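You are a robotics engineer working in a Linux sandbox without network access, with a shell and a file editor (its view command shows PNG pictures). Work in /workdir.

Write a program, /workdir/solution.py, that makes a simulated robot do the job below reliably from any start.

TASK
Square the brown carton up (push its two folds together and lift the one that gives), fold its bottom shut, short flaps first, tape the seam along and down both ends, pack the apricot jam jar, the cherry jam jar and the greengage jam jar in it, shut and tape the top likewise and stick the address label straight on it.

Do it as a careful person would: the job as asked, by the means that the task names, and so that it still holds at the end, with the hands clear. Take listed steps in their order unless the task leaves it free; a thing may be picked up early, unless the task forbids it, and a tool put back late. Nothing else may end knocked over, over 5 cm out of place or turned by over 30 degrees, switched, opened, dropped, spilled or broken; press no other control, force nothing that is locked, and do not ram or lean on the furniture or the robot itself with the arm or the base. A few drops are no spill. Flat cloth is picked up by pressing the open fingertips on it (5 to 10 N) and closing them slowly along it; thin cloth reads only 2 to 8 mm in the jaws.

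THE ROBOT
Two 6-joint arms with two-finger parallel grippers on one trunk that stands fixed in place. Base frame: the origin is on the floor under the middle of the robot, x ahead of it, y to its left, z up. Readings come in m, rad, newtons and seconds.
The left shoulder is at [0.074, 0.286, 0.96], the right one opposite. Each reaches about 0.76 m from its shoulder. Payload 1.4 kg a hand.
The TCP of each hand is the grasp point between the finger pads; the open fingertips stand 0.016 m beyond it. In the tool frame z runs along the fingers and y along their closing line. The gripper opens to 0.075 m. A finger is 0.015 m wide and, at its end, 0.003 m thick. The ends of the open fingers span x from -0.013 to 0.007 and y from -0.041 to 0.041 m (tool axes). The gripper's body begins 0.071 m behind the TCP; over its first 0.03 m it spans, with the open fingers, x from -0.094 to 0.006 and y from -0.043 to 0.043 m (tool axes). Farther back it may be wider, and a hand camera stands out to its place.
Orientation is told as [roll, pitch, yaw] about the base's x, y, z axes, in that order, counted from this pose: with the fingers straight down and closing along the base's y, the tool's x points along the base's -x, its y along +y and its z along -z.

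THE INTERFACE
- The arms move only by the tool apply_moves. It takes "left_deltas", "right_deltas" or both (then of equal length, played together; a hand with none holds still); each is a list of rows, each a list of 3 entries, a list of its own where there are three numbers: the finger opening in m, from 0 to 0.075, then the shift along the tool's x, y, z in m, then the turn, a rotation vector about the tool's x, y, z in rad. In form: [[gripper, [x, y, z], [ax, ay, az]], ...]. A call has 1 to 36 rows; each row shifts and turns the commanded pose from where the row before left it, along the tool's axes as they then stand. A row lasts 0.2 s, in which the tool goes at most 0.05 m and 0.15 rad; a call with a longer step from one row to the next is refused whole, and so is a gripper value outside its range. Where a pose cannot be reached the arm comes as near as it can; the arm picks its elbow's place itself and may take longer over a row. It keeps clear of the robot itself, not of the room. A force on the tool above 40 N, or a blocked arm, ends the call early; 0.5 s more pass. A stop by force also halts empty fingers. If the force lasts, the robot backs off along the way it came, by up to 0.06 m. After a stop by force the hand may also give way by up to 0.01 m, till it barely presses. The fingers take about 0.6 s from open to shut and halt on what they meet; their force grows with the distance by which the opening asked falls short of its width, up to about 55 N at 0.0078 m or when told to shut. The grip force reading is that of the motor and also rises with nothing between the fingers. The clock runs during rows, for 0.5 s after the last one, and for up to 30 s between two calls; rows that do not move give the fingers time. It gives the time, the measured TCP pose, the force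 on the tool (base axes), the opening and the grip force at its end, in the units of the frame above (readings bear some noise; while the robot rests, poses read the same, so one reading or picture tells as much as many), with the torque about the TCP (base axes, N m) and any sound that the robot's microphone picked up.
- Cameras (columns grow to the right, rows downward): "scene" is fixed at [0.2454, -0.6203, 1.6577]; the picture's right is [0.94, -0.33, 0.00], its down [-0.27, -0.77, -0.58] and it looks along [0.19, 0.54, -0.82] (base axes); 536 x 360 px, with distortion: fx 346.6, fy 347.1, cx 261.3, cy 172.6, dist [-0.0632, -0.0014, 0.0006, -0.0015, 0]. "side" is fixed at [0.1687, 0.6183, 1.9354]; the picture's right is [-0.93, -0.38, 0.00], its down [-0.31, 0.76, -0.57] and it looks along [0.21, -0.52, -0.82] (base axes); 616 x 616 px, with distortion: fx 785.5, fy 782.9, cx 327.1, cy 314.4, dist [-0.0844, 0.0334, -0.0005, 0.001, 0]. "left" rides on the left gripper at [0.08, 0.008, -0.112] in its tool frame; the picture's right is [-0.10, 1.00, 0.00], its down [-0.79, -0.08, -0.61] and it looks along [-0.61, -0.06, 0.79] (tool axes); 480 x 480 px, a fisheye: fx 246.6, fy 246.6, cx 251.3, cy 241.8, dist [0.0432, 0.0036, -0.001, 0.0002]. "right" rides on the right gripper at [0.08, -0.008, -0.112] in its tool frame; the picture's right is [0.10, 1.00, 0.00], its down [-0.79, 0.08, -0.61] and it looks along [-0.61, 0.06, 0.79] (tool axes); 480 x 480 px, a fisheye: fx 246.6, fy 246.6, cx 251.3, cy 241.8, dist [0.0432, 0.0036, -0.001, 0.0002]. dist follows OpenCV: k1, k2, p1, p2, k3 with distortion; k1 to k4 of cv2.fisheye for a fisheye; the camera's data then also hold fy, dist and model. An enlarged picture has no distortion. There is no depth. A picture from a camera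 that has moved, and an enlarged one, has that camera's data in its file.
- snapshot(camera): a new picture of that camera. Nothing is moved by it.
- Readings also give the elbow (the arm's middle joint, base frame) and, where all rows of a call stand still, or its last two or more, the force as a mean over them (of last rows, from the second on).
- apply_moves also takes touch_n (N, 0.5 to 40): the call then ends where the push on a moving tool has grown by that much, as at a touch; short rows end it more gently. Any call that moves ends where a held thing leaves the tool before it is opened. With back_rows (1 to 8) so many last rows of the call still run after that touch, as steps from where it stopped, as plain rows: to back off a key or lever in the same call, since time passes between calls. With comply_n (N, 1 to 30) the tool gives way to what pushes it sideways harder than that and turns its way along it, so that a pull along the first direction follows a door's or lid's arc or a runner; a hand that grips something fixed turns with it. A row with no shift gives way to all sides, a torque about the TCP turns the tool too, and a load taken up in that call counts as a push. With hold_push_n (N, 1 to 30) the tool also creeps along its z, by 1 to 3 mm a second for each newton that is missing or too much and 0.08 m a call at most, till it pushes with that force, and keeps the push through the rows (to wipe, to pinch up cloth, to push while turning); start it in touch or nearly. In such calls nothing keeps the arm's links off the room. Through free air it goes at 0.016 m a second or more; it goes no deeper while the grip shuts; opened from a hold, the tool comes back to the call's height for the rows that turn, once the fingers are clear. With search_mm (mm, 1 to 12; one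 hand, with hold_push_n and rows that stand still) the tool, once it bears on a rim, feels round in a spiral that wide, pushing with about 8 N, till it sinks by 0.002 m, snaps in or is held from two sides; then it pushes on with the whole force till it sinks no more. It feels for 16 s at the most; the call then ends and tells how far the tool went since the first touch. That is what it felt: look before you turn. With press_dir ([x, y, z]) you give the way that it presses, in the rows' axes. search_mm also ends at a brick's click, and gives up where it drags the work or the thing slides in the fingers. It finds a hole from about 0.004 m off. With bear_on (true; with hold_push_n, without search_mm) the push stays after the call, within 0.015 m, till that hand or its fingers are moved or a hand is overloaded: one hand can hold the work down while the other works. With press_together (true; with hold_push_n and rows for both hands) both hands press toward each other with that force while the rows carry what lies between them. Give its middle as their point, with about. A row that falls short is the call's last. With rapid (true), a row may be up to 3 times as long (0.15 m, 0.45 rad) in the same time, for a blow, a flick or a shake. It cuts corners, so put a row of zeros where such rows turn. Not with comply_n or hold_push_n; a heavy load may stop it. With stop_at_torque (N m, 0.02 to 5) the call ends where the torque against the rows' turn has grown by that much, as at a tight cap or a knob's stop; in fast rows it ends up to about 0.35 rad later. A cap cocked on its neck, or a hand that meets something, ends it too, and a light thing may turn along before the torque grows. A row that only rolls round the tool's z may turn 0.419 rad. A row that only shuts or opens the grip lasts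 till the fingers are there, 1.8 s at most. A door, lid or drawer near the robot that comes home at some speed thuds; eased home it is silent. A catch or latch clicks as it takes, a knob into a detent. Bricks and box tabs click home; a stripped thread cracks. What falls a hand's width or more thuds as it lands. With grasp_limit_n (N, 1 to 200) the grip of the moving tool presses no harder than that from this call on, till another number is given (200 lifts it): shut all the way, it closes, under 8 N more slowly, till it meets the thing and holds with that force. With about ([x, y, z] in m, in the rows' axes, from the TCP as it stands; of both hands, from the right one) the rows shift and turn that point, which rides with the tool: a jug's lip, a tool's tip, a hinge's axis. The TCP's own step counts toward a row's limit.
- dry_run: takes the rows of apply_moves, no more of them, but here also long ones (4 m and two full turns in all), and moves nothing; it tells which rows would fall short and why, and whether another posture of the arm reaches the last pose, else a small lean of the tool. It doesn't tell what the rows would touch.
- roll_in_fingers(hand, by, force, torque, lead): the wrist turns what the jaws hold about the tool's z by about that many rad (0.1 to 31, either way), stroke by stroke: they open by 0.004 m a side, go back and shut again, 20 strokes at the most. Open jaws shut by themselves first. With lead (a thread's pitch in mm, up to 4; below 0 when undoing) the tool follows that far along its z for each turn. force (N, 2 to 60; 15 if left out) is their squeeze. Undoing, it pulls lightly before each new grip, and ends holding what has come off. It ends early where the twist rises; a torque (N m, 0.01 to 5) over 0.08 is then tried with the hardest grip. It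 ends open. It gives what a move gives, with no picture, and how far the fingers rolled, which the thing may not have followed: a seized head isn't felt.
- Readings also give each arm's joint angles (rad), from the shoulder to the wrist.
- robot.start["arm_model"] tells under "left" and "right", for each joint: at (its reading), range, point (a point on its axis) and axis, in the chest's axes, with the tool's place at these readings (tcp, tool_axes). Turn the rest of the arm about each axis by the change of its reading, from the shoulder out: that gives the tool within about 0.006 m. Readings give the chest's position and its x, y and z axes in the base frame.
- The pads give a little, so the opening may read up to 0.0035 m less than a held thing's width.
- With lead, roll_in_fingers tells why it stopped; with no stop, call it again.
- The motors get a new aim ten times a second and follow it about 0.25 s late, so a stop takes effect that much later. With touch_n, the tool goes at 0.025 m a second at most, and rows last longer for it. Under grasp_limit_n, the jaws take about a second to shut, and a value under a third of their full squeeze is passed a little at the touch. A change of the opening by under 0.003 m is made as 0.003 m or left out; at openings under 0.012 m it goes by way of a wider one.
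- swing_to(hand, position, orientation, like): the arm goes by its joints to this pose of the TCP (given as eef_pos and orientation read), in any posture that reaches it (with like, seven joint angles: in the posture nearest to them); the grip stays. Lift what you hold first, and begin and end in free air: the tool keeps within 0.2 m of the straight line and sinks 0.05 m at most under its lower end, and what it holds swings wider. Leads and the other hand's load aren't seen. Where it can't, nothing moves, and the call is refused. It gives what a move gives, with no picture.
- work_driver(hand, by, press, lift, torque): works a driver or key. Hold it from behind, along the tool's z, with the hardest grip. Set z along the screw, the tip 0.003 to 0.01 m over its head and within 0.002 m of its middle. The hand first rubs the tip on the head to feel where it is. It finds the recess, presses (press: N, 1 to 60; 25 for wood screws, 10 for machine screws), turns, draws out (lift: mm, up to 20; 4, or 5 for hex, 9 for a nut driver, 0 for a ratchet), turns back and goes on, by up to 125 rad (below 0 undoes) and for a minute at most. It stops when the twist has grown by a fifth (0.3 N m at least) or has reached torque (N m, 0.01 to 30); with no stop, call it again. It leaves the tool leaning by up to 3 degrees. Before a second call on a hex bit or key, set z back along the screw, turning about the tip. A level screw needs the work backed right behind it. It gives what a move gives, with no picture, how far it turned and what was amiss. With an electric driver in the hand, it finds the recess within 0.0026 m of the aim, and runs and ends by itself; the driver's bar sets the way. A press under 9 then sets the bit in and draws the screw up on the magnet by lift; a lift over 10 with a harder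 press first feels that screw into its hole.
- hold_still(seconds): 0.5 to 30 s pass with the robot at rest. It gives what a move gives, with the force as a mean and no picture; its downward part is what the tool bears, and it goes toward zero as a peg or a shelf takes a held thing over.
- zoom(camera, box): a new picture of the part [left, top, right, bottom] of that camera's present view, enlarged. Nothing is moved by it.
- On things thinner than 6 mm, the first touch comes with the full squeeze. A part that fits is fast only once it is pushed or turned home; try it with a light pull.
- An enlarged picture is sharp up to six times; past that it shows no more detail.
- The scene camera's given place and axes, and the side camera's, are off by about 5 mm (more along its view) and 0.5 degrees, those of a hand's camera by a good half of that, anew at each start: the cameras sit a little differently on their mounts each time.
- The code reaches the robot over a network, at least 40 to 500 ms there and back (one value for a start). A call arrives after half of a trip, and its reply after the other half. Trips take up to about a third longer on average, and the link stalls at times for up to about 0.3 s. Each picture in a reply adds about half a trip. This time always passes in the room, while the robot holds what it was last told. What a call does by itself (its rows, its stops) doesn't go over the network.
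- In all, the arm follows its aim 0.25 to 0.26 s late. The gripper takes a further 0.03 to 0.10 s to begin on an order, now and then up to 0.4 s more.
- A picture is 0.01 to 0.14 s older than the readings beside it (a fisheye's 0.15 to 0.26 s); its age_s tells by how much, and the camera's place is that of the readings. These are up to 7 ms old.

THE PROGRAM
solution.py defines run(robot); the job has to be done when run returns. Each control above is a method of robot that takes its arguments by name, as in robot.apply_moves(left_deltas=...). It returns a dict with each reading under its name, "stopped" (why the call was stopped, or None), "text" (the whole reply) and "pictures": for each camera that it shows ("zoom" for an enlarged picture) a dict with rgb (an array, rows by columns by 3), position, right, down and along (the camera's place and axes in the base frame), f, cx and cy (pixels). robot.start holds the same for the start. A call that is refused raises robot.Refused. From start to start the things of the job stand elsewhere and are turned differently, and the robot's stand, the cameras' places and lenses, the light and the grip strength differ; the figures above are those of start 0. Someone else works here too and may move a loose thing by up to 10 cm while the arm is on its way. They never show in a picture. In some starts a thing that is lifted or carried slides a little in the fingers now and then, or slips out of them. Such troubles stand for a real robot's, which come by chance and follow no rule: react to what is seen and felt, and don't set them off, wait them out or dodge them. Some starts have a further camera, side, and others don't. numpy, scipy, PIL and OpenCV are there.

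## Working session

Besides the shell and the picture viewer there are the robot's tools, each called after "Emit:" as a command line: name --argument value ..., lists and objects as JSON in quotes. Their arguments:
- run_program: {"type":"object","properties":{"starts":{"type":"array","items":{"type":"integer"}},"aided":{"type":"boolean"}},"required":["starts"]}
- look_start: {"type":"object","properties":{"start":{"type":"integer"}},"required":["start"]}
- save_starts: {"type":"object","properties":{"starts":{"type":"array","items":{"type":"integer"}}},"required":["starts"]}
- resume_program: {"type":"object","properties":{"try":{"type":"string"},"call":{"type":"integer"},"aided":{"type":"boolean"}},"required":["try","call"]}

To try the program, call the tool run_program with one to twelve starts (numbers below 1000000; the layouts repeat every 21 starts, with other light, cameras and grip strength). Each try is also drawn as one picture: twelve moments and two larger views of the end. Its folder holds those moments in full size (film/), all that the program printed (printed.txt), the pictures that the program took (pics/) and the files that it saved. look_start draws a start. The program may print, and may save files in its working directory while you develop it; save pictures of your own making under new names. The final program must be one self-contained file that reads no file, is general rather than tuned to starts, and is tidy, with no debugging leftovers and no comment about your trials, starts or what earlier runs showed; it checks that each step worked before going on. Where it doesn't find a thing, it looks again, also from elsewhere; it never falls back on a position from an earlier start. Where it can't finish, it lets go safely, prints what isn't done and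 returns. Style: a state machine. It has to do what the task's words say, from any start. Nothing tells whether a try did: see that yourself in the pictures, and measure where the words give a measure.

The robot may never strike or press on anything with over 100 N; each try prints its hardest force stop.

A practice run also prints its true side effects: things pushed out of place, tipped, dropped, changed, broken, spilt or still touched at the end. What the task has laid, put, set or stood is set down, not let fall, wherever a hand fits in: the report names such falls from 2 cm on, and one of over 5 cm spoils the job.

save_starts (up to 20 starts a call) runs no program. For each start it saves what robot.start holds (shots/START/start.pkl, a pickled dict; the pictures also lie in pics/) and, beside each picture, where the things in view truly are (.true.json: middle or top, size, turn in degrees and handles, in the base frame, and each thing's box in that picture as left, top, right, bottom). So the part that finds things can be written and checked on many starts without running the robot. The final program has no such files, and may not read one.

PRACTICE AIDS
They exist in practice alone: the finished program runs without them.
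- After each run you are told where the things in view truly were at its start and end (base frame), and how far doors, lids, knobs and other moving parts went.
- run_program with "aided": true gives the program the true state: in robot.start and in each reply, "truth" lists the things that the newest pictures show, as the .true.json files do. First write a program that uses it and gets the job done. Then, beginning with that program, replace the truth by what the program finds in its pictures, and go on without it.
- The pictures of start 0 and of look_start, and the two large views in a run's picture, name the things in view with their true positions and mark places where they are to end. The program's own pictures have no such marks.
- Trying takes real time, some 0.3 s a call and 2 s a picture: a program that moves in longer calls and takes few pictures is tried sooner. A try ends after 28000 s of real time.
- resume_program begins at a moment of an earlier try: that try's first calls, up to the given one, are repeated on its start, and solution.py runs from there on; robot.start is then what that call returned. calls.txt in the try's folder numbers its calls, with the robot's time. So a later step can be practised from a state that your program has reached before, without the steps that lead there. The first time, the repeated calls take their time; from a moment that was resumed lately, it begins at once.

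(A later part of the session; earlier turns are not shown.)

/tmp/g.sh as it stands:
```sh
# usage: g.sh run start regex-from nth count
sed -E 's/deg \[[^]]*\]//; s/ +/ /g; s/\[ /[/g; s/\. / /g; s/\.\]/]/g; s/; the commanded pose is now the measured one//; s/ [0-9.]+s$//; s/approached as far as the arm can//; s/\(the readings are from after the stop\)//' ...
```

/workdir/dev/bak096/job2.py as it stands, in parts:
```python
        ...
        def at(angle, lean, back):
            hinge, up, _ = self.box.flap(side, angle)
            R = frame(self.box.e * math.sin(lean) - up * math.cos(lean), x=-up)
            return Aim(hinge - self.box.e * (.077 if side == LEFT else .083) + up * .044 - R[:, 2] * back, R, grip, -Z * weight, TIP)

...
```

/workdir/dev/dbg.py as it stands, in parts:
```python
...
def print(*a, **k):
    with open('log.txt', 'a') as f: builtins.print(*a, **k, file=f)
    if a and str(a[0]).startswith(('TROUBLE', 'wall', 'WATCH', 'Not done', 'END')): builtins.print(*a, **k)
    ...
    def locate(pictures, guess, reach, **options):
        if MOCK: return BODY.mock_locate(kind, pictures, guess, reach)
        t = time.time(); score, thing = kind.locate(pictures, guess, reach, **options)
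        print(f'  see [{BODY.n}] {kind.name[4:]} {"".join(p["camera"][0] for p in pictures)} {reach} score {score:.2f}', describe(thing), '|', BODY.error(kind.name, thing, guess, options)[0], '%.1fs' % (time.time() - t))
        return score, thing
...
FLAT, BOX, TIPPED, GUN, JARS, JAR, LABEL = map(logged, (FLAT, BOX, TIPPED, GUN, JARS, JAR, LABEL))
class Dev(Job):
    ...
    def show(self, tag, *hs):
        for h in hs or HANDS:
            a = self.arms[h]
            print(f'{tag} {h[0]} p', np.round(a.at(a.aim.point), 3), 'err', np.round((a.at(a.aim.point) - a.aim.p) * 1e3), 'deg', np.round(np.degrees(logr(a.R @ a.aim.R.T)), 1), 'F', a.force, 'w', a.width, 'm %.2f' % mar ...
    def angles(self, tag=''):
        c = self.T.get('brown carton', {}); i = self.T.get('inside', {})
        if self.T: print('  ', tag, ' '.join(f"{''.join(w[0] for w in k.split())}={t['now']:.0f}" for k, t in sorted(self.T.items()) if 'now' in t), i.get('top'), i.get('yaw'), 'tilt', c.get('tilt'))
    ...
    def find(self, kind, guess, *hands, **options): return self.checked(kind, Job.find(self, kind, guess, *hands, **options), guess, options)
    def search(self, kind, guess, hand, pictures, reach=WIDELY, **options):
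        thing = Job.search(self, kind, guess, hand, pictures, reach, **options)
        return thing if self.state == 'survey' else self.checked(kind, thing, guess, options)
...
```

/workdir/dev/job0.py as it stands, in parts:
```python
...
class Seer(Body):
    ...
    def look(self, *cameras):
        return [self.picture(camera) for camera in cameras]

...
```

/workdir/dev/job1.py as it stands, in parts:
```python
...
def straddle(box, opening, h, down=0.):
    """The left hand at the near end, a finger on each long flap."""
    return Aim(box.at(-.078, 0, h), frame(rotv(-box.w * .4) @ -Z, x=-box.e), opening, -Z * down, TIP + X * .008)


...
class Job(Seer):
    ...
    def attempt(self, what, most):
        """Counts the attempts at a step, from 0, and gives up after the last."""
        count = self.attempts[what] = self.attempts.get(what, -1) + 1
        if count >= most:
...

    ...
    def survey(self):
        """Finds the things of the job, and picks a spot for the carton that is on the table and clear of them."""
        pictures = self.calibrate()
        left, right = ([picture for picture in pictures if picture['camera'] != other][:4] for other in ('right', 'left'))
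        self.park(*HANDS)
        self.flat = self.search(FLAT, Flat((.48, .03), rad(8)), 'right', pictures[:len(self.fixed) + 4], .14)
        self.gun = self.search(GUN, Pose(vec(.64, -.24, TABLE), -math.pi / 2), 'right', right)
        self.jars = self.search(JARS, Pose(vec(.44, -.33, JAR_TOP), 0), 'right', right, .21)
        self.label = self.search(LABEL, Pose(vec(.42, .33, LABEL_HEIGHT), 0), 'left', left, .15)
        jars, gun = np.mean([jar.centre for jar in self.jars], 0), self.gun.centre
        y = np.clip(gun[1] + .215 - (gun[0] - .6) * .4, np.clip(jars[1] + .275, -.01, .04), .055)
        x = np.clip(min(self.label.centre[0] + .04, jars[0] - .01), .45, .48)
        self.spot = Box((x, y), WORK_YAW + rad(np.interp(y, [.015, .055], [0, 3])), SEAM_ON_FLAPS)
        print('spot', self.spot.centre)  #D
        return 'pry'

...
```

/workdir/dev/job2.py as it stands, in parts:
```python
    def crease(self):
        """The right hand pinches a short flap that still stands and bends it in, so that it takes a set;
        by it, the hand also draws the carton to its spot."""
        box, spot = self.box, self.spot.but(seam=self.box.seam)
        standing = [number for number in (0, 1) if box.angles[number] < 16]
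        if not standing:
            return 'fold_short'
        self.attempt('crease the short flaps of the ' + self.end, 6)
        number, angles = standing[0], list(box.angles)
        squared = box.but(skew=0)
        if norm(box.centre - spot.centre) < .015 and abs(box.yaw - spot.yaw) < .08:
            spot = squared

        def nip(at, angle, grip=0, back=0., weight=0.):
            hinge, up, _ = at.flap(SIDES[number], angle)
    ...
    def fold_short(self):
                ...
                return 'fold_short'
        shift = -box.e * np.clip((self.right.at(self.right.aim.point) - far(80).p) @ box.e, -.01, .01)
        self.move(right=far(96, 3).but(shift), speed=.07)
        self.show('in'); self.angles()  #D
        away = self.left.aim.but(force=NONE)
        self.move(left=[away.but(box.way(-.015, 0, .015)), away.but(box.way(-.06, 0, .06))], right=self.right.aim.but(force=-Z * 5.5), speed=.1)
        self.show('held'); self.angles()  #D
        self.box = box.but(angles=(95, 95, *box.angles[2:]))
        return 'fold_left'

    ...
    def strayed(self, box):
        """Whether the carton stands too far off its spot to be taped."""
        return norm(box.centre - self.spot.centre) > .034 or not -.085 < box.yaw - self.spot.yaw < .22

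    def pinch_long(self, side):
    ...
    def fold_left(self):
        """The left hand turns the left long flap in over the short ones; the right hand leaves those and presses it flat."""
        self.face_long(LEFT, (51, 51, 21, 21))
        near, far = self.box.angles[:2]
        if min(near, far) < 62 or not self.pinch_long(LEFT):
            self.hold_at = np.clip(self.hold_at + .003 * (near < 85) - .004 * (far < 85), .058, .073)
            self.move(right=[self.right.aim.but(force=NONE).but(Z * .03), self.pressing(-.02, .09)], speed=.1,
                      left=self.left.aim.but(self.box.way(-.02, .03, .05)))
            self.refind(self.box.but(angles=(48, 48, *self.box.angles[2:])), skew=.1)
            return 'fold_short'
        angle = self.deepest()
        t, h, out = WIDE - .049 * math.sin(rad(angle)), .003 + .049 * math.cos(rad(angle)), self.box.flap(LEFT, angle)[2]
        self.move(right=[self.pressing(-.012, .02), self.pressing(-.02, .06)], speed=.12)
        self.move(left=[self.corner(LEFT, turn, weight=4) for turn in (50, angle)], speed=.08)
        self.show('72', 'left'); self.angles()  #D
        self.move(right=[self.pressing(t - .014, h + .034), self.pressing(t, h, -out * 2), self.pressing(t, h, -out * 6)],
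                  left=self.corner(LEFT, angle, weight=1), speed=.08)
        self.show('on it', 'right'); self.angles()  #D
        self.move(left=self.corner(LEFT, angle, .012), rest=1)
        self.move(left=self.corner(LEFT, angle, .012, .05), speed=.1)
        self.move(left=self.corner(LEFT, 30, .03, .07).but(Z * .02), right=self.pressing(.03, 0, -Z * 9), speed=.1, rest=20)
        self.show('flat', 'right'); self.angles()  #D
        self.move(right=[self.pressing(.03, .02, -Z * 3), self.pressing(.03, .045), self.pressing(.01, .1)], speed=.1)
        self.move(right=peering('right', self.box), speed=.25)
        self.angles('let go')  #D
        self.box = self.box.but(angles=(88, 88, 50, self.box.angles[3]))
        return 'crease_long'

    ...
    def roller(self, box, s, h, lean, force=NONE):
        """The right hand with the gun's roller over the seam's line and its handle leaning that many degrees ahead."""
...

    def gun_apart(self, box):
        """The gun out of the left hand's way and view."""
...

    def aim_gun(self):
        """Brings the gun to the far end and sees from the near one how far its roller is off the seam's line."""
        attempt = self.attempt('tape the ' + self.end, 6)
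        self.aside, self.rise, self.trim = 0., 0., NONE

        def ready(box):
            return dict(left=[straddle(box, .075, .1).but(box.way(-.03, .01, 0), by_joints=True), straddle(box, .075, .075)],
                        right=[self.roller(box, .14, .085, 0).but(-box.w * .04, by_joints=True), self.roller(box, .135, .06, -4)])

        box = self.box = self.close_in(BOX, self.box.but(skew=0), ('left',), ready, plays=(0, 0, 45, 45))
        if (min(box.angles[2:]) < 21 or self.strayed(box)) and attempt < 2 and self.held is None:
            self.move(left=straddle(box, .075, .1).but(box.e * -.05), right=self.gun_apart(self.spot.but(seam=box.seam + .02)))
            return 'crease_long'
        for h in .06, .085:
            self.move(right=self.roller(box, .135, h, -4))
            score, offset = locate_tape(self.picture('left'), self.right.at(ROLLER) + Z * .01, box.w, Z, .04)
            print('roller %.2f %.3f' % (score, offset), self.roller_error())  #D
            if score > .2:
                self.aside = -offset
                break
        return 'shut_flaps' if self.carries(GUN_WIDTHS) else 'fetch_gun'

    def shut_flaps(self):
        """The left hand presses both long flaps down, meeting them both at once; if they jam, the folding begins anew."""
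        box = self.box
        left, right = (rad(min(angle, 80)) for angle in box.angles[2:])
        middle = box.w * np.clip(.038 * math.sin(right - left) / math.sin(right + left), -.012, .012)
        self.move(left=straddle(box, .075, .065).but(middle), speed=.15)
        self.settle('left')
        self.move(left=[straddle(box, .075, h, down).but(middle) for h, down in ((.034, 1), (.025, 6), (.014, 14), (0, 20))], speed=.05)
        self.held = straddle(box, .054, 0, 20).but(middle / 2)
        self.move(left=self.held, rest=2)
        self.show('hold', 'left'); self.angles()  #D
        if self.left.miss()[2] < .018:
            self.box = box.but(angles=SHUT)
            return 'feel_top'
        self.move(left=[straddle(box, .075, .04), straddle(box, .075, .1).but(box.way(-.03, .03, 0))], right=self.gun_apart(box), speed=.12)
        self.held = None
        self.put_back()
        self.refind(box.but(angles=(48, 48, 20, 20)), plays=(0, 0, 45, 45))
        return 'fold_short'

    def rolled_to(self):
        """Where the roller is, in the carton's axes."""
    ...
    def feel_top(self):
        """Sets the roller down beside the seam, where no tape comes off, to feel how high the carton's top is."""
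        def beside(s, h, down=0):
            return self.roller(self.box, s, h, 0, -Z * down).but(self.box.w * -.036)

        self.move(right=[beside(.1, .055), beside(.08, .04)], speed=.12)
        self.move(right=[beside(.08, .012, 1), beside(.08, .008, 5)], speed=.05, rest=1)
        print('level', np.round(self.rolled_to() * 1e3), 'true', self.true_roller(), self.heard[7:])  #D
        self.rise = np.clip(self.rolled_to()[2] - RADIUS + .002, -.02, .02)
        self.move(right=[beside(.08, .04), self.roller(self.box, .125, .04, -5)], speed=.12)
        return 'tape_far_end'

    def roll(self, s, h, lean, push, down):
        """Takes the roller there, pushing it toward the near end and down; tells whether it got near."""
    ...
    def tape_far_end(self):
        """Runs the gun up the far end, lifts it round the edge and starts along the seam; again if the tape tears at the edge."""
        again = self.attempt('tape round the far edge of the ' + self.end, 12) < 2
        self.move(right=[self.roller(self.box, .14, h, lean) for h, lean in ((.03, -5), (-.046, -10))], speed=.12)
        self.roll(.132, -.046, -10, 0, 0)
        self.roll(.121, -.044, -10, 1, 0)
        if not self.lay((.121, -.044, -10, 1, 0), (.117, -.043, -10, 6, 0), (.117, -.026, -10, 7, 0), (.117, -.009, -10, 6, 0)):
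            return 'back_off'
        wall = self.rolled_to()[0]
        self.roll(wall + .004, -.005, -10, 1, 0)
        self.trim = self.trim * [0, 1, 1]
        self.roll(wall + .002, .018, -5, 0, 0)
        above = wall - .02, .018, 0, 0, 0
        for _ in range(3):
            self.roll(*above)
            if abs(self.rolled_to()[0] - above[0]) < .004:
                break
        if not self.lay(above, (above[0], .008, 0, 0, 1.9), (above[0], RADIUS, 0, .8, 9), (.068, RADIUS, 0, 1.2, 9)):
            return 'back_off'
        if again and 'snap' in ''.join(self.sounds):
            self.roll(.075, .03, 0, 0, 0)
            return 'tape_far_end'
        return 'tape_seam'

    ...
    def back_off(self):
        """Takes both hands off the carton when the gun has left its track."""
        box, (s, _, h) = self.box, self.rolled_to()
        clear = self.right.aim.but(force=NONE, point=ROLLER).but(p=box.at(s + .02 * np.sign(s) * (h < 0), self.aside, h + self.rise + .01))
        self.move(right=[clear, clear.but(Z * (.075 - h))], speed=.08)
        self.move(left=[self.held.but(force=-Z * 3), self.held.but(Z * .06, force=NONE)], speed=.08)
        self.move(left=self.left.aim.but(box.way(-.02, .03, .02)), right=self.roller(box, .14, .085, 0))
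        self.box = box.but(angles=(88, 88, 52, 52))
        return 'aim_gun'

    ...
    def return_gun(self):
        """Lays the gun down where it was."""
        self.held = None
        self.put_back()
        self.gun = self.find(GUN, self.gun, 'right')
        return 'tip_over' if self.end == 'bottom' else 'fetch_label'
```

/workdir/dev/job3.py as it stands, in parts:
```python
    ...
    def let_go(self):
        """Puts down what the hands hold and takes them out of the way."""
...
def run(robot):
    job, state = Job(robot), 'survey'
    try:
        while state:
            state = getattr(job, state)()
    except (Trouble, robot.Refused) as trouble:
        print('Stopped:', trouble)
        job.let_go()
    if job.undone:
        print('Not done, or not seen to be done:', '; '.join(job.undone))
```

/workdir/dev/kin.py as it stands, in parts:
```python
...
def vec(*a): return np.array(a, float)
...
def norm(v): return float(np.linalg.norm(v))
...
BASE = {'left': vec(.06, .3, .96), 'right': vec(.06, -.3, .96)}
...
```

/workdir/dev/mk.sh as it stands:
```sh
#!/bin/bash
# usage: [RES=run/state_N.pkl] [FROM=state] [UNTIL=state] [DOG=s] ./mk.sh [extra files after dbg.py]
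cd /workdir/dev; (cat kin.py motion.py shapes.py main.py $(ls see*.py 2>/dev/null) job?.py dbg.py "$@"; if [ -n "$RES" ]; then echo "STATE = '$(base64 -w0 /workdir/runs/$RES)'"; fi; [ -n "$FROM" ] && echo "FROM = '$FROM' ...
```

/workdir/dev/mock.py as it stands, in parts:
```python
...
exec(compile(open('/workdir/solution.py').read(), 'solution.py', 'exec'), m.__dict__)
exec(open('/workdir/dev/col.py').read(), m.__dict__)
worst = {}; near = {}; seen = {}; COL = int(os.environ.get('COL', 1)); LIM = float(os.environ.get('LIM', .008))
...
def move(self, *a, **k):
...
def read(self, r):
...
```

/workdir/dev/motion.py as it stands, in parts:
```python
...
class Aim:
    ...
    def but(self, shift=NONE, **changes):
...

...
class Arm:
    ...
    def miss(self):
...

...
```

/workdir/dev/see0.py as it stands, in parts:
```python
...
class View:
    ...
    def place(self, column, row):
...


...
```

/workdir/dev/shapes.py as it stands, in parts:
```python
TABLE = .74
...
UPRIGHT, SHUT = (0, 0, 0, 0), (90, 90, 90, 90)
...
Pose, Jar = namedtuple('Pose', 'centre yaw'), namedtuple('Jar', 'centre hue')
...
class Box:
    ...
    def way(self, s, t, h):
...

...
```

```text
start 59: the program crashed; ended at 847 s after 467 calls; force stops 1, the hardest at 40 N; side effects: jam cherry is still touched; jam cherry does not stay where it was left; picture: runs/099_start59/film.png
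truly, at the start (base frame, m): brown carton middle [0.485, 0.154, 0.742], turned -79.0 degrees; apricot jam jar middle [0.386, -0.253, 0.782], turned -92.0 degrees; brown carton inside top [0.443, 0.146, 0.818], turned -79.0 degrees; cherry jam jar middle [0.382, -0.362, 0.782], turned -92.0 degrees; greengage jam jar middle [0.469, -0.311, 0.782], turned -92.0 degrees; address label middle [0.383, 0.398, 0.815], turned -88.0 degrees; brown carton left bottom flap middle [0.398, 0.168, 0.748], turned to 0.0 degrees (shut 90.0, open 0.0); brown carton front bottom flap middle [0.4, 0.138, 0.742], turned to 0.0 degrees (shut 90.0, open 0.0); brown carton back bottom flap middle [0.428, -0.01, 0.751], turned to 0.0 degrees (shut 90.0, open 0.0); brown carton left wall middle [0.479, 0.183, 0.748], turned to 2.0 degrees (shut 90.0, open 0.0); jam board middle [0.424, -0.309, 0.746], turned -92.0 degrees; label feeder middle [0.409, 0.399, 0.777], turned -88.0 degrees; brown carton back wall middle [0.513, 0.007, 0.751], turned to 178.0 degrees (shut 90.0, open 0.0); brown carton left top flap middle [0.56, 0.199, 0.748], turned to 0.0 degrees (shut 90.0, open 0.0); brown carton front top flap middle [0.57, 0.17, 0.742], turned to 0.0 degrees (shut 90.0, open 0.0); brown carton back top flap middle [0.598, 0.023, 0.751], turned to 0.0 degrees (shut 90.0, open 0.0)
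truly, at the end (base frame, m): brown carton middle [0.438, -0.054, 0.79], turned 151.0 degrees; apricot jam jar middle [0.533, -0.019, 0.777], turned 149.0 degrees; cherry jam jar middle [0.483, 0.015, 0.805], turned 148.0 degrees; greengage jam jar middle [0.469, -0.311, 0.782], turned -92.0 degrees; address label middle [0.383, 0.398, 0.815], turned -88.0 degrees; brown carton back wall middle [0.51, 0.082, 0.79], turned to 90.8 degrees (shut 90.0, open 0.0); brown carton back top flap middle [0.51, 0.082, 0.876], turned to -0.6 degrees (shut 90.0, open 0.0); brown carton front top flap middle [0.438, -0.054, 0.876], turned to 0.3 degrees (shut 90.0, open 0.0); brown carton back bottom flap middle [0.491, 0.048, 0.742], turned to 90.1 degrees (shut 90.0, open 0.0); brown carton front bottom flap middle [0.456, -0.02, 0.742], turned to 90.1 degrees (shut 90.0, open 0.0); brown carton left bottom flap middle [0.534, -0.019, 0.746], turned to 89.8 degrees (shut 90.0, open 0.0); brown carton left top flap middle [0.568, -0.038, 0.872], turned to -0.8 degrees (shut 90.0, open 0.0); brown carton left wall middle [0.568, -0.037, 0.79], turned to 89.2 degrees (shut 90.0, open 0.0); brown carton right bottom flap middle [0.414, 0.047, 0.746], turned to 89.8 degrees (shut 90.0, open 0.0); brown carton right top flap middle [0.381, 0.065, 0.872], turned to 1.2 degrees (shut 90.0, open 0.0); brown carton right wall middle [0.38, 0.065, 0.79], turned to 89.2 degrees (shut 90.0, open 0.0)
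truly, parts that move: brown carton left bottom flap turns from 90 (shut) to 0 (open) degrees: 0 at the start, -0.3 to 127.7 on the way, 89.8 at the end; brown carton front bottom flap turns from 90 (shut) to 0 (open) degrees: 0 at the start, -2.4 to 90.3 on the way, 90.1 at the end; brown carton back bottom flap turns from 90 (shut) to 0 (open) degrees: 0 at the start, -8.9 to 90.3 on the way, 90.1 at the end; brown carton left wall turns from 90 (shut) to 0 (open) degrees: 2 at the start, 2 to 135 on the way, 89.2 at the end; brown carton back wall turns from 90 (shut) to 0 (open) degrees: 178 at the start, 45 to 178 on the way, 90.8 at the end; brown carton left top flap turns from 90 (shut) to 0 (open) degrees: 0 at the start, -1.8 to 0.4 on the way, -0.8 at the end; brown carton front top flap turns from 90 (shut) to 0 (open) degrees: 0 at the start, 0 to 5.4 on the way, 0.3 at the end; brown carton back top flap turns from 90 (shut) to 0 (open) degrees: 0 at the start, -7 to 2.7 on the way, -0.6 at the end
WATCHDOG
  File "<frozen runpy>", line 203, in _run_module_as_main
  File "<frozen runpy>", line 88, in _run_code
  File "solution.py", line 2032, in run
    _run(robot)
  File "solution.py", line 2008, in run
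    trail.append(b.state); b.state = getattr(b, b.state)()
  File "solution.py", line 1738, in pack
    self.move(right=[inside(box, s * .5, .19), inside(box, s * .7, .14), inside(box, s, .1), inside(box, s, .075)], speed=.08)
  File "solution.py", line 1875, in move
    why = Job.move(self, *a, **k)
  File "solution.py", line 257, in move
    stopped, reached = self.play(ways, speed, rest, options or {})
  File "solution.py", line 300, in play
    reply = self.call('apply_moves', **rows, **options)
  File "solution.py", line 1865, in call
    r = Job.call(self, name, **args); self.n += 1; self.last = r
  File "solution.py", line 242, in call
    reply = getattr(self.robot, name)(**args)
    nap()
  File "solution.py", line 2020, in bark
    print('WATCHDOG', flush=True); traceback.print_stack(); raise SystemExit(1)
wall 2450 s

start 62: the program ran to its end; ended at 424 s after 237 calls; force stops 0; side effects: none; picture: runs/099_start62/film.png
truly, at the start (base frame, m): apricot jam jar middle [0.473, -0.335, 0.782], turned 18.0 degrees; brown carton inside top [0.472, 0.199, 0.818], turned -92.0 degrees; cherry jam jar middle [0.578, -0.301, 0.782], turned 18.0 degrees; greengage jam jar middle [0.499, -0.237, 0.782], turned 18.0 degrees; address label middle [0.483, 0.406, 0.815], turned -100.0 degrees; label feeder middle [0.509, 0.402, 0.777], turned -100.0 degrees; jam board middle [0.513, -0.28, 0.746], turned 18.0 degrees; brown carton left bottom flap middle [0.433, 0.23, 0.748], turned to 0.0 degrees (shut 90.0, open 0.0); brown carton front bottom flap middle [0.428, 0.201, 0.742], turned to 0.0 degrees (shut 90.0, open 0.0); brown carton left wall middle [0.515, 0.228, 0.748], turned to 2.0 degrees (shut 90.0, open 0.0)
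truly, at the end (base frame, m): brown carton middle [0.448, -0.029, 0.864], turned -20.0 degrees; apricot jam jar middle [0.473, -0.335, 0.782], turned 18.0 degrees; brown carton inside top [0.474, 0.043, 0.906], turned -20.0 degrees; cherry jam jar middle [0.578, -0.301, 0.782], turned 18.0 degrees; greengage jam jar middle [0.499, -0.237, 0.782], turned 18.0 degrees; address label middle [0.483, 0.406, 0.815], turned -100.0 degrees; label feeder middle [0.509, 0.402, 0.777], turned -100.0 degrees; jam board middle [0.513, -0.28, 0.746], turned 18.0 degrees; brown carton left wall middle [0.375, 0.081, 0.864], turned to 89.5 degrees (shut 90.0, open 0.0)
truly, parts that move: brown carton left bottom flap turns from 90 (shut) to 0 (open) degrees: 0 at the start, -1.3 to 92.8 on the way, 90 at the end; brown carton front bottom flap turns from 90 (shut) to 0 (open) degrees: 0 at the start, -2.4 to 90.3 on the way, 90.3 at the end; brown carton left wall turns from 90 (shut) to 0 (open) degrees: 2 at the start, 2 to 132.5 on the way, 89.5 at the end; brown carton back bottom flap turns from 90 (shut) to 0 (open) degrees: 0 at the start, -11.2 to 90.3 on the way, 90.3 at the end; brown carton right bottom flap turns from 90 (shut) to 0 (open) degrees: -0 at the start, -1.1 to 90.2 on the way, 90 at the end; brown carton back wall turns from 90 (shut) to 0 (open) degrees: 178 at the start, 47.5 to 178 on the way, 90.5 at the end; brown carton left top flap turns from 90 (shut) to 0 (open) degrees: 0 at the start, -3 to 0.4 on the way, -1.1 at the end; brown carton front top flap turns from 90 (shut) to 0 (open) degrees: 0 at the start, -2.1 to 5.8 on the way, -0.2 at the end
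TROUBLE fetch_gun 231 cannot find the tape gun
END fetch_gun t=424.2 retries {'pick up the tape gun for the bottom': 3, 'tape the bottom': 3, 'tape round the far edge of the bottom': 2} undone 8 ['fold the bottom shut', 'tape the bottom']
wall 992 s
```

```bash
cd /workdir; for s in 43 44 45 46 48 49 53 58 59 62; do echo -n "$s: "; grep -E '^== ' runs/099_start$s/log.txt | awk '{printf "%s ", $2}' | sed 's/shut_flaps feel_top/SF/g; s/tape_far_end tape_seam tape_near_end/TAPE/g; s/crease_long/CL/g; s/fold_short/FS/g; s/fold_left/FL/g; s/fetch_gun/FG/g; s/aim_gun/AG/g; s/check_tape return_gun/OK/g; s/pry square stand//; s/crease/c/g'; echo; done; for s in 47 55 62; do echo "## $s"; grep 'tape gun' runs/099_start$s/log.txt | cut -c1-100 | tail -9; done; grep -h 'tape gun' runs/099_start{43,44,45,46,48,49,53,58}/log.txt | awk '{printf "%s ", $8}'; sed -n '/^def locate_gun/,/^def /p' dev/see*.py; grep -n "GUN_\|def gun" dev/see*.py | head
```

```text
43:  c c c FS FL CL FG AG SF TAPE OK tip_over turn_over pack pack pack c c c FS FL CL FG AG SF TAPE OK fetch_label 
44:  c c c FS FL CL FG FG AG SF TAPE OK tip_over turn_over pack pack pack c c c FS FL CL FG FG AG SF TAPE 
45:  c c c FS FL CL FG AG SF TAPE OK tip_over turn_over pack pack pack c c c FS FL CL FG AG SF TAPE OK fetch_label stick 
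46:  c c c FS FL CL FG AG SF TAPE OK tip_over turn_over pack pack pack c c c FS FL CL FG AG 
48:  c c c FS FL CL FG AG SF TAPE OK tip_over turn_over pack pack pack c c c FS FL CL FG AG SF tape_far_end back_off AG SF tape_far_end back_off AG SF tape_far_end back_off AG SF 
49:  c c c FS FL CL FG AG SF TAPE OK tip_over turn_over pack pack pack c c c FS FL CL FG AG SF TAPE OK 
53: pry  c c c FS FL CL FG AG SF TAPE OK tip_over turn_over pack pack pack c c c FS FL CL FG AG SF tape_far_end back_off AG SF TAPE 
58: pry  c c c FS FL CL FG AG SF TAPE OK tip_over turn_over pack pack pack c c c FS FL CL FG AG SF tape_far_end tape_seam 
59:  c c c FS FS FL CL FG AG SF tape_far_end back_off AG SF tape_far_end back_off AG SF tape_far_end back_off AG SF TAPE OK tip_over turn_over pack pack 
62:  c c c FS FL CL FG FG AG SF tape_far_end back_off AG SF tape_far_end back_off AG FG 
## 47
  see [19] tape gun ssrr 0.025 score 0.32 (0.639 -0.134) yaw -83.5 |  2.0s
  see [19] tape gun ssrr 0.12 score 0.36 (0.656 -0.128) yaw -94.5 |  0.3s
  see [24] tape gun rss 0.025 score 0.22 (0.652 -0.130) yaw -87.8 |  0.9s
  see [24] tape gun rss 0.12 score 0.26 (0.656 -0.128) yaw -90.0 |  0.2s
  see [29] tape gun rss 0.025 score 0.22 (0.651 -0.127) yaw -87.8 |  1.4s
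  see [29] tape gun rss 0.12 score 0.26 (0.653 -0.124) yaw -90.0 |  0.3s
TROUBLE survey 29 cannot find the tape gun
## 55
  see [147] tape gun r 0.025 score 0.81 (0.674 -0.280) yaw -94.1 |  0.3s
  see [208] tape gun r 0.025 score 0.26 (0.712 -0.225) yaw -74.9 |  0.3s
  see [210] tape gun rss 0.025 score 0.25 (0.807 -0.333) yaw -57.9 |  1.0s
  see [210] tape gun rss 0.12 score 0.22 (0.727 -0.209) yaw -80.6 |  0.2s
  see [215] tape gun rss 0.025 score 0.25 (0.808 -0.334) yaw -57.9 |  1.0s
  see [215] tape gun rss 0.12 score 0.21 (0.808 -0.332) yaw -58.1 |  0.2s
  see [220] tape gun rss 0.025 score 0.25 (0.807 -0.333) yaw -57.9 |  1.0s
  see [220] tape gun rss 0.12 score 0.23 (0.808 -0.332) yaw -58.1 |  0.2s
TROUBLE return_gun 220 cannot find the tape gun
## 62
  see [219] tape gun r 0.025 score 0.37 (0.797 -0.016) yaw -97.5 |  0.4s
  see [221] tape gun rss 0.025 score 0.19 (0.671 0.021) yaw -52.8 |  0.9s
  see [221] tape gun rss 0.12 score 0.32 (0.883 -0.137) yaw -49.1 |  0.2s
  see [226] tape gun rss 0.025 score 0.33 (0.674 0.021) yaw -57.1 |  1.2s
  see [226] tape gun rss 0.12 score 0.36 (0.886 -0.140) yaw -49.1 |  0.2s
  see [231] tape gun rss 0.025 score 0.33 (0.669 0.021) yaw -52.8 |  1.0s
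  see [231] tape gun rss 0.12 score 0.29 (0.733 0.058) yaw -98.6 |  0.2s
TROUBLE fetch_gun 231 cannot find the tape gun
END fetch_gun t=424.2 retries {'pick up the tape gun for the bottom': 3, 'tape the bottom': 3, 'tape
0.72 0.71 0.86 0.80 0.86 0.80 0.74 0.74 0.84 0.87 0.71 0.87 0.78 0.82 0.75 0.75 0.76 0.76 0.74 0.73 0.55 0.54 0.84 0.77 0.77 0.72 0.71 0.81 0.80 0.82 0.71 0.70 0.75 0.74 0.75 0.77 0.76 0.78 0.75 0.78 0.70 0.69 0.77 0.76 0.75 def locate_gun(pictures, guess, reach):
    """The tape gun on its side, by its red hub and handle: the place to grip it, and the way toward its head."""
    layers, size, step = [], .3 + 1.7 * reach, .001 + reach / 60
    for picture in pictures:
        hub, handle = (View(picture, vec(*guess.centre[:2], TABLE + z), (size, size), step) for z in (.054, .029))
        layers += [(hub, redness(hub.rgb), lambda x, y: contrast(np.hypot(x - .0905, y - .0257) - .037, .012) / 2 / len(pictures)),
                   (handle, redness(handle.rgb), lambda x, y: contrast(rectangle(x + .038, y, .062, .016), .016) / 2 / len(pictures))]
    return best_fit(layers, guess.yaw + np.radians(np.arange(-36, 37, step * 1500)), .145)


ZERO_ERROR, PLAY = vec(.016, .003, .004, .03, .025, .03), vec(.003, .0015, .001, .004, .004, .003)
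MOUNT_ERROR = {True: np.repeat([.002, .004], 3), False: np.repeat([.005, .007], 3)}


def crossing(v):
```

```bash
cd /workdir; echo "## 45"; /tmp/g.sh 099 45 '^== fetch_label' 1 16; echo "## 48"; /tmp/g.sh 099 48 '^== fold_short' 2 200 | grep -E '^(==|in |held|72|36|hold|drawn|!!| let| see)' | cut -c1-112 | tail -32; echo "## 62"; /tmp/g.sh 099 62 '^== fetch_gun' 1 100 | grep -v '^ see.*carton' | cut -c1-90 | head -42
```

```text
## 45
== fetch_label call 442 t=837.8
slant -0.3 0.55
 see [445] label l 0.025 score 0.77 (0.355 0.292) yaw -22.0 | err 7 -4 yaw 1.0
 see [449] label l 0.025 score 0.81 (0.350 0.296) yaw -24.0 | err 2 0 yaw -1.0
shut l p [0.313 0.313 0.826] err [-1 -5 11] F [-2.5 1.5 5 ] w 0.0002 m 0.16
 see [454] label l 0.025 score 0.36 (0.301 0.221) yaw 0.0 | err -31 -81 yaw 22.0 BAD
== stick call 454 t=860.2
 see [458] carton rss 0.025 score 0.31 (0.451 -0.014) yaw -30.1 skew -0.03 [90, 90, 90, 90] | err 6 -4 yaw -1.1 skew -0.03 true 90
!! [459] stopped in row 12 (left hand): the held thing left the tool []
WATCHDOG
wall 2450 s
## 48
 see [380] tape gun r 0.025 score 0.82 (0.650 -0.241) yaw -91.6 |
== aim_gun call 384 t=652.1
 see [388] carton l 0.025 score 0.45 (0.455 -0.014) yaw -32.7 skew -0.00 [88, 88, 48, 25] | err -3 -2 yaw 1.3 sk
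== shut_flaps call 390 t=659.9
hold l p [0.36 0.005 0.829] err [-26 -18 -11] F [-0.4 -4.3 15.9] w 0.0546 m 0.97
== feel_top call 394 t=666.0
== tape_far_end call 397 t=671.2
== back_off call 426 t=707.1
== aim_gun call 429 t=713.0
 see [433] carton l 0.025 score 0.36 (0.465 -0.002) yaw -38.7 skew -0.01 [88, 88, 31, 27] | err -1 -4 yaw 1.3 sk
== shut_flaps call 435 t=717.7
!! [440] stopped in row 3 (left hand): the held thing left the tool []
hold l p [0.374 0.034 0.826] err [-28 -12 -14] F [-1.4 -5.8 9.3] w 0.0538 m 1.05
== feel_top call 441 t=727.4
== tape_far_end call 444 t=732.5
== back_off call 461 t=753.3
== aim_gun call 464 t=759.7
 see [468] carton l 0.025 score 0.20 (0.446 -0.006) yaw -42.6 skew -0.02 [88, 88, 90, 52] | err -39 -39 yaw 1.4 
 see [470] carton lss 0.025 score 0.28 (0.481 0.031) yaw -43.8 skew -0.02 [88, 88, 28, 22] | err -5 -2 yaw 0.2 s
 see [470] carton lss 0.12 score 0.29 (0.481 0.031) yaw -43.9 skew -0.02 [88, 88, 28, 22] | err -5 -2 yaw 0.1 sk
 see [474] carton l 0.025 score 0.40 (0.481 0.031) yaw -43.2 skew -0.01 [88, 88, 29, 23] | err -5 -2 yaw 0.8 ske
== shut_flaps call 476 t=769.9
hold l p [0.406 0.087 0.826] err [-16 5 -14] F [-1.9 -0.1 17.4] w 0.0542 m 1.05
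== feel_top call 480 t=776.0
== tape_far_end call 483 t=781.2
!! [490] stopped in row 3 (right hand): the arm was blocked []
== back_off call 496 t=799.4
== aim_gun call 499 t=805.5
 see [503] carton l 0.025 score 0.28 (0.485 0.032) yaw -44.1 skew 0.02 [88, 88, 25, 9] | err -1 -1 yaw -0.1 skew
== shut_flaps call 505 t=809.9
hold l p [0.403 0.088 0.827] err [-22 6 -13] F [-2.1 -0.3 17.3] w 0.0546 m 1.04
== feel_top call 510 t=817.0
## 62
== fetch_gun call 134 t=257.1
 see [138] tape gun r 0.025 score 0.84 (0.699 -0.148) yaw -92.0 |
shut r p [0.701 -0.145 0.77 ] err [2 3 5] F [-0.6 0.9 3.6] w 0.0381 m 0.10
swung r p [0.677 -0.145 0.772] err [9 -0 7] F [3.3 1.9 2.3] w 0.0381 m 0.44
== fetch_gun call 145 t=276.3
 see [149] tape gun r 0.025 score 0.82 (0.677 -0.150) yaw -80.6 |
shut r p [0.678 -0.15 0.77 ] err [1 0 5] F [0.2 1.1 3.7] w 0.0217 m 0.08
== aim_gun call 154 t=290.2
!! [157] stopped in row 2 (right hand): the arm was blocked []
!! [158] stopped in row 4 (right hand): the arm was blocked []
roller 0.27 -0.022 [-11 -17 -27]
== shut_flaps call 162 t=303.0
hold l p [0.393 0.063 0.908] err [-8 1 -6] F [-0.6 -1.4 20 ] w 0.0549 m 0.73
== feel_top call 165 t=308.8
level [88 -9 10] true [90 -18 12] 
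== tape_far_end call 168 t=314.3
!! [169] None ['right hand out of reach, : row 2 (row 2: the arm is stretched; short by 0.
roll 0.132 -0.046 -10 0 0 at [115 13 -18] true [118 4 -8] F [4 2 -4] 
roll 0.121 -0.044 -10 1 0 at [115 24 -16] true [119 15 -17] F [6 3 -2] 
roll 0.117 -0.043 -10 6 0 at [110 24 -23] true [118 11 -27] F [11 3 -2] rip
roll 0.117 -0.026 -10 7 0 at [16 12 17] true [18 3 16] F [-2 -1 -6] rip
== back_off call 173 t=320.8
!! [176] None ['right hand out of reach, : row 2 (row 2: the arm is stretched; short by 0.
== aim_gun call 176 t=328.0
!! [177] stopped in row 2 (right hand): the arm was blocked ['right hand out of reach, : r
!! [178] None ['right hand out of reach, : row 6 (row 6: the arm is stretched; short by 0.
!! [179] stopped in row 2 (right hand): the arm was blocked []
!! [180] stopped in row 3 (right hand): the arm was blocked []
!! [186] stopped in row 1 (right hand): the arm was blocked []
!! [187] stopped in row 3 (right hand): the arm was blocked []
!! [188] stopped in row 3 (right hand): the arm was blocked []
roller 0.27 -0.015 [-2 -11 -8]
== shut_flaps call 189 t=347.0
hold l p [0.373 0.076 0.907] err [-25 8 -7] F [-2.2 1.1 24.3] w 0.0552 m 0.74
== feel_top call 194 t=355.1
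level [81 -16 10] true [84 -24 11] 
== tape_far_end call 197 t=360.6
!! [198] stopped in row 5 (right hand): the held thing left the tool []
!! [198] thud
roll 0.132 -0.046 -10 0 0 at [135 19 -39] true None F [3 2 0] 
roll 0.121 -0.044 -10 1 0 at [115 17 -41] true None F [4 1 1] 
roll 0.117 -0.043 -10 6 0 at [48 9 -43] true None F [2 3 0] 
```

```bash
cd /workdir; python3 - <<'E'
def sub(f, a, b, n=1):
    s = open('/workdir/dev/'+f).read(); assert s.count(a) >= 1, (f, a); assert n == 0 or s.count(a) == n, (f, a, s.count(a))
    open('/workdir/dev/'+f, 'w').write(s.replace(a, b))
sub('job1.py', "self.search(GUN, Pose(vec(.64, -.24, TABLE), -math.pi / 2), 'right', right)", "self.search(GUN._replace(least=.25), Pose(vec(.64, -.24, TABLE), -math.pi / 2), 'right', right, .13)")
sub('job2.py', "self.roller(box, .14, .085, 0).but(-box.w * .04, by_joints=True), self.roller(box, .135, .06, -4)])", "self.roller(box, .14, .085, 4).but(-box.w * .04, by_joints=True), self.roller(box, .135, .06, 2)])")
sub('job2.py', "self.roller(box, .135, h, -4))", "self.roller(box, .135, h, 2))")
sub('job2.py', "right=self.roller(box, .14, .085, 0))", "right=self.roller(box, .14, .085, 4))")
sub('job2.py', "self.roller(self.box, .125, .04, -5)]", "self.roller(self.box, .125, .04, 3)]")
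sub('job2.py', "self.move(right=[self.roller(self.box, .14, h, lean) for h, lean in ((.03, -5), (-.046, -10))], speed=.12)",
  "self.move(right=[self.roller(self.box, *step) for step in ((.14, .03, 4), (.14, -.012, 0), (.137, -.042, -7))], speed=.1)")
sub('job2.py', "self.roll(.132, -.046, -10, 0, 0)", "self.roll(.13, -.045, -10, 0, 0)")
sub('job2.py', "self.roll(wall + .002, .018, -5, 0, 0)", "self.roll(wall + .002, .018, -3, 0, 0)")
sub('job2.py', "(min(box.angles[2:]) < 21 or self.strayed(box)) and attempt < 2 and", "(min(box.angles[2:]) < 28 or self.strayed(box)) and attempt < 2 and")
sub('job2.py', "self.attempt('tape the ' + self.end, 6)", "self.attempt('tape the ' + self.end, 7)")
sub('job2.py', "math.sin(right + left), -.012, .012)", "math.sin(right + left), -.015, .015)")
sub('job2.py', '''        self.held = straddle(box, .054, 0, 20).but(middle / 2)
        self.move(left=self.held, rest=2)
        self.show('hold', 'left'); self.angles()  #D
        if self.left.miss()[2] < .018:
            self.box = box.but(angles=SHUT)
            return 'feel_top'
        self.move(left=[straddle(box, .075, .04), straddle(box, .075, .1).but(box.way(-.03, .03, 0))], right=self.gun_apart(box), speed=.12)
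        self.held = None
''', '''        held = straddle(box, .054, 0, 20).but(middle / 2)
        self.move(left=held, rest=2)
        self.show('hold', 'left'); self.angles()  #D
        height = self.left.miss()[2]
        sunk = height < -.0095 and self.held is None and self.attempts['tape the ' + self.end] < 3
        if height < .018 and not sunk:
            self.box, self.held = box.but(angles=SHUT), held
            return 'feel_top'
        self.move(left=[straddle(box, .054, .04).but(middle), straddle(box, .075, .1).but(box.way(-.03, .03, 0))], right=self.gun_apart(box), speed=.12)
        if sunk:
            return 'crease_long'
        self.held = None
''')
sub('job2.py', '''meeting them both at once; if they jam, the folding begins anew."""''', '''meeting them both at once. If it sinks in past a flap, that is creased again;
        if they jam, the folding begins anew."""''')
sub('job2.py', '''        self.gun = self.find(GUN, self.gun, 'right')
''', '''        if GUN.locate(self.look('right'), self.gun, .05)[0] < GUN.least:
            print('The tape gun is laid down, but not seen in its place.')
''')
sub('job2.py', '''        return norm(box.centre - self.spot.centre) > .034 or not -.085 < box.yaw - self.spot.yaw < .22
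''', '''        reach, least = (norm((at.at(.2, 0) - BASE['right'])[:2]) for at in (box, self.spot))
        return norm(box.centre - self.spot.centre) > .034 or not -.085 < box.yaw - self.spot.yaw < .22 or reach > max(least + .01, .645)
''')
sub('job3.py', '''        print('Stopped:', trouble)
        job.let_go()
''', '''        print('Stopped:', trouble)
        try:
            job.let_go()
        except robot.Refused as refusal:
            print('The hands could not be taken clear:', refusal)
''')
E
DOG=2450 dev/mk.sh; python3 dev/mont.py 3 330 runs/099_start55/q147*right.jpg runs/099_start55/q208*right.jpg runs/099_start55/q21[3-5]*right.jpg runs/099_start55/q209*.jpg runs/099_start47/q02[2-4]*right.jpg runs/099_start47/q002*.jpg; grep -B3 -A3 'force' runs/099_start59/log.txt | cut -c1-120 | head -12; /tmp/g.sh 099 59 '^== feel_top' 1 14 | cut -c1-90; cd dev; OMP_NUM_THREADS=1 timeout 40 python3 mock.py 17 | tail -6 | cut -c1-130
```

```text
ok
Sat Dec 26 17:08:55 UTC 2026
missing runs/099_start55/q21[3-5]*right.jpg
missing runs/099_start47/q02[2-4]*right.jpg
  see [181] carton l 0.025 score 0.32 (0.447 0.020) yaw -30.1 skew 0.00 [88, 88, 29, 42] | err -10 -6 yaw -0.1 skew -0.0
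roller 0.41 -0.009 [ 2. -2. -1.]
== shut_flaps call 183 t=353.8
!! [187] stopped in row 10 (left hand): the force on the tool passed its limit at 40 N (the readings are from after the 
hold l p [0.375 0.084 0.907] err [-7. 21. -7.] deg [4.7 0.9 1.1] F [ 1.1  1.9 21.2] w 0.0546 m 0.83
    bbf=40 btf=-5 bw=90 fbf=37 lbf=99 ltf=-1 lw=90 rbf=86 rw=90 [0.445, 0.005, 0.906] -29.0 tilt 90
== feel_top call 188 t=362.6
== feel_top call 188 t=362.6
level [83 -26 7] true [84 -30 9] 
== tape_far_end call 191 t=368.5
roll 0.132 -0.046 -10 0 0 at [139 14 -39] true [142 9 -44] F [3 1 -4] 
roll 0.121 -0.044 -10 1 0 at [124 10 -47] true [125 7 -51] F [3 1 -4] 
roll 0.117 -0.043 -10 6 0 at [118 10 -44] true [124 6 -49] F [8 4 -6] 
roll 0.117 -0.026 -10 7 0 at [116 8 -27] true [125 3 -33] F [7 1 -6] 
roll 0.117 -0.009 -10 6 0 at [116 8 -12] true [126 4 -19] F [6 -0 -6] 
roll 0.121 -0.044 -10 1 0 at [122 18 -28] true [125 14 -30] F [1 0 -3] 
roll 0.121 -0.044 -10 1 0 at [122 20 -37] true [126 16 -41] F [0 -0 -4] 
roll 0.117 -0.043 -10 6 0 at [117 20 -42] true [125 17 -47] F [8 1 -4] 
roll 0.117 -0.026 -10 7 0 at [116 18 -39] true [124 15 -45] F [8 1 -6] 
roll 0.117 -0.009 -10 6 0 at [116 16 -14] true [125 14 -21] F [7 1 -6] 
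roll 0.121 -0.044 -10 1 0 at [123 -1 -39] true [125 -2 -43] F [2 -0 -3] 
pinch_long 0 left TRUNK  -0mm line 1318 (start 17) n=1
crease_long 0 left TRUNK  2mm line 1368 (start 17) n=1
shut_flaps 0 left LEAD  -7mm line 1477 (start 17) n=1
tape_near_end 0 left LEAD  -4mm line 1588 (start 17) n=1
fetch_label 0 left TRUNK  7mm line 1778 (start 17) n=1
fetch_label 0 left label feeder finger 6mm line 1779 (start 17) n=1[ WARN:0@0.016] global loadsave.cpp:275 findDecoder imread_('runs/099_start55/q21[3-5]*right.jpg'): can't open/read file: check file path/integrity
[ WARN:0@0.017] global loadsave.cpp:275 findDecoder imread_('runs/099_start47/q02[2-4]*right.jpg'): can't open/read file: check file path/integrity
```

View /tmp/m.png

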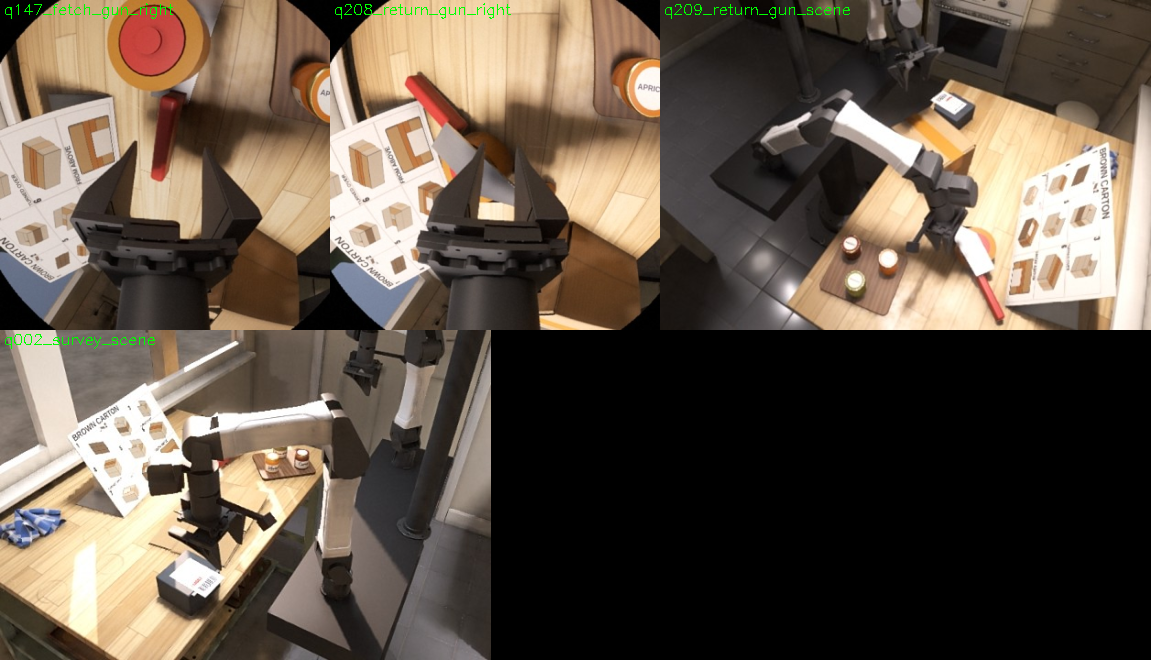

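```bash
cd /workdir && cat dev/final.sh && cp solution.py /tmp/solution_dev.py && bash dev/final.sh; python3 -m py_compile solution.py && echo compiled; wc -l solution.py; grep -n "MOCK\|self.show\|self.angles(\|#D\|truth\|dbg\|watchdog\|open(" solution.py | head -30; python3 -m pyflakes solution.py 2>&1 | head -20
```

```text
#!/bin/bash
cd /workdir/dev; cat kin.py motion.py shapes.py main.py see?.py job?.py | grep -v '#D$' > /workdir/solution.py; python3 -m py_compile /workdir/solution.py && echo ok; date
ok
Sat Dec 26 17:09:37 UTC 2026
compiled
1791 solution.py
python3.13: No module named pyflakes
```

```bash
cd /workdir && python3 - <<'E'
import ast,re,builtins,symtable
src=open('solution.py').read()
t=ast.parse(src)
defs=set(n.name for n in ast.walk(t) if isinstance(n,(ast.FunctionDef,ast.ClassDef)))
st=set(n.attr for n in ast.walk(t) if isinstance(n,ast.Attribute) and isinstance(n.ctx,ast.Store))
cl=set()
for n in ast.walk(t):
    if isinstance(n,ast.ClassDef):
        for b in n.body:
            if isinstance(b,ast.Assign):
                for x in ast.walk(b):
                    if isinstance(x,ast.Name): cl.add(x.id)
used=set(n.attr for n in ast.walk(t) if isinstance(n,ast.Attribute) and isinstance(n.value,ast.Name) and n.value.id=='self' and isinstance(n.ctx,ast.Load))
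print('undefined self attrs',used-defs-st-cl)
top=symtable.symtable(src,'s','exec')
g=set(s.get_name() for s in top.get_symbols() if s.is_assigned() or s.is_imported() or s.is_namespace())
def walk(tb):
    for s in tb.get_symbols():
        if s.is_global() and s.is_referenced() and s.get_name() not in g and not hasattr(builtins,s.get_name()): print('undef',tb.get_name(),s.get_name())
    for c in tb.get_children(): walk(c)
walk(top)
E
grep -n "^import\|^from\|^def run\|^class " solution.py; grep -n "#" solution.py | grep -i "start\|run \|trial\|tried\|earlier" | head; sed -n '/^def run/,/^[a-z]/p' solution.py | head -40; grep -n "print(" solution.py
```

```text
undefined self attrs set()
1:import math
2:import re
3:from collections import namedtuple
4:import numpy as np
5:import cv2
6:from scipy.linalg import block_diag
7:from scipy.sparse import coo_matrix
8:from scipy.sparse.csgraph import connected_components
9:from scipy.spatial.transform import Rotation as Rot
146:class Aim:
178:class Arm:
233:class Body:
357:class Flat:
368:class Box:
424:class Trouble(Exception):
453:class View:
887:class Seer(Body):
1038:class Job(Seer):
1779:def run(robot):
def run(robot):
    job, state = Job(robot), 'survey'
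    try:
        while state:
            state = getattr(job, state)()
    except (Trouble, robot.Refused) as trouble:
        print('Stopped:', trouble)
        try:
            job.let_go()
        except robot.Refused as refusal:
            print('The hands could not be taken clear:', refusal)
    if job.undone:
        print('Not done, or not seen to be done:', '; '.join(job.undone))
1596:            print('The tape gun is laid down, but not seen in its place.')
1785:        print('Stopped:', trouble)
1789:            print('The hands could not be taken clear:', refusal)
1791:        print('Not done, or not seen to be done:', '; '.join(job.undone))
```

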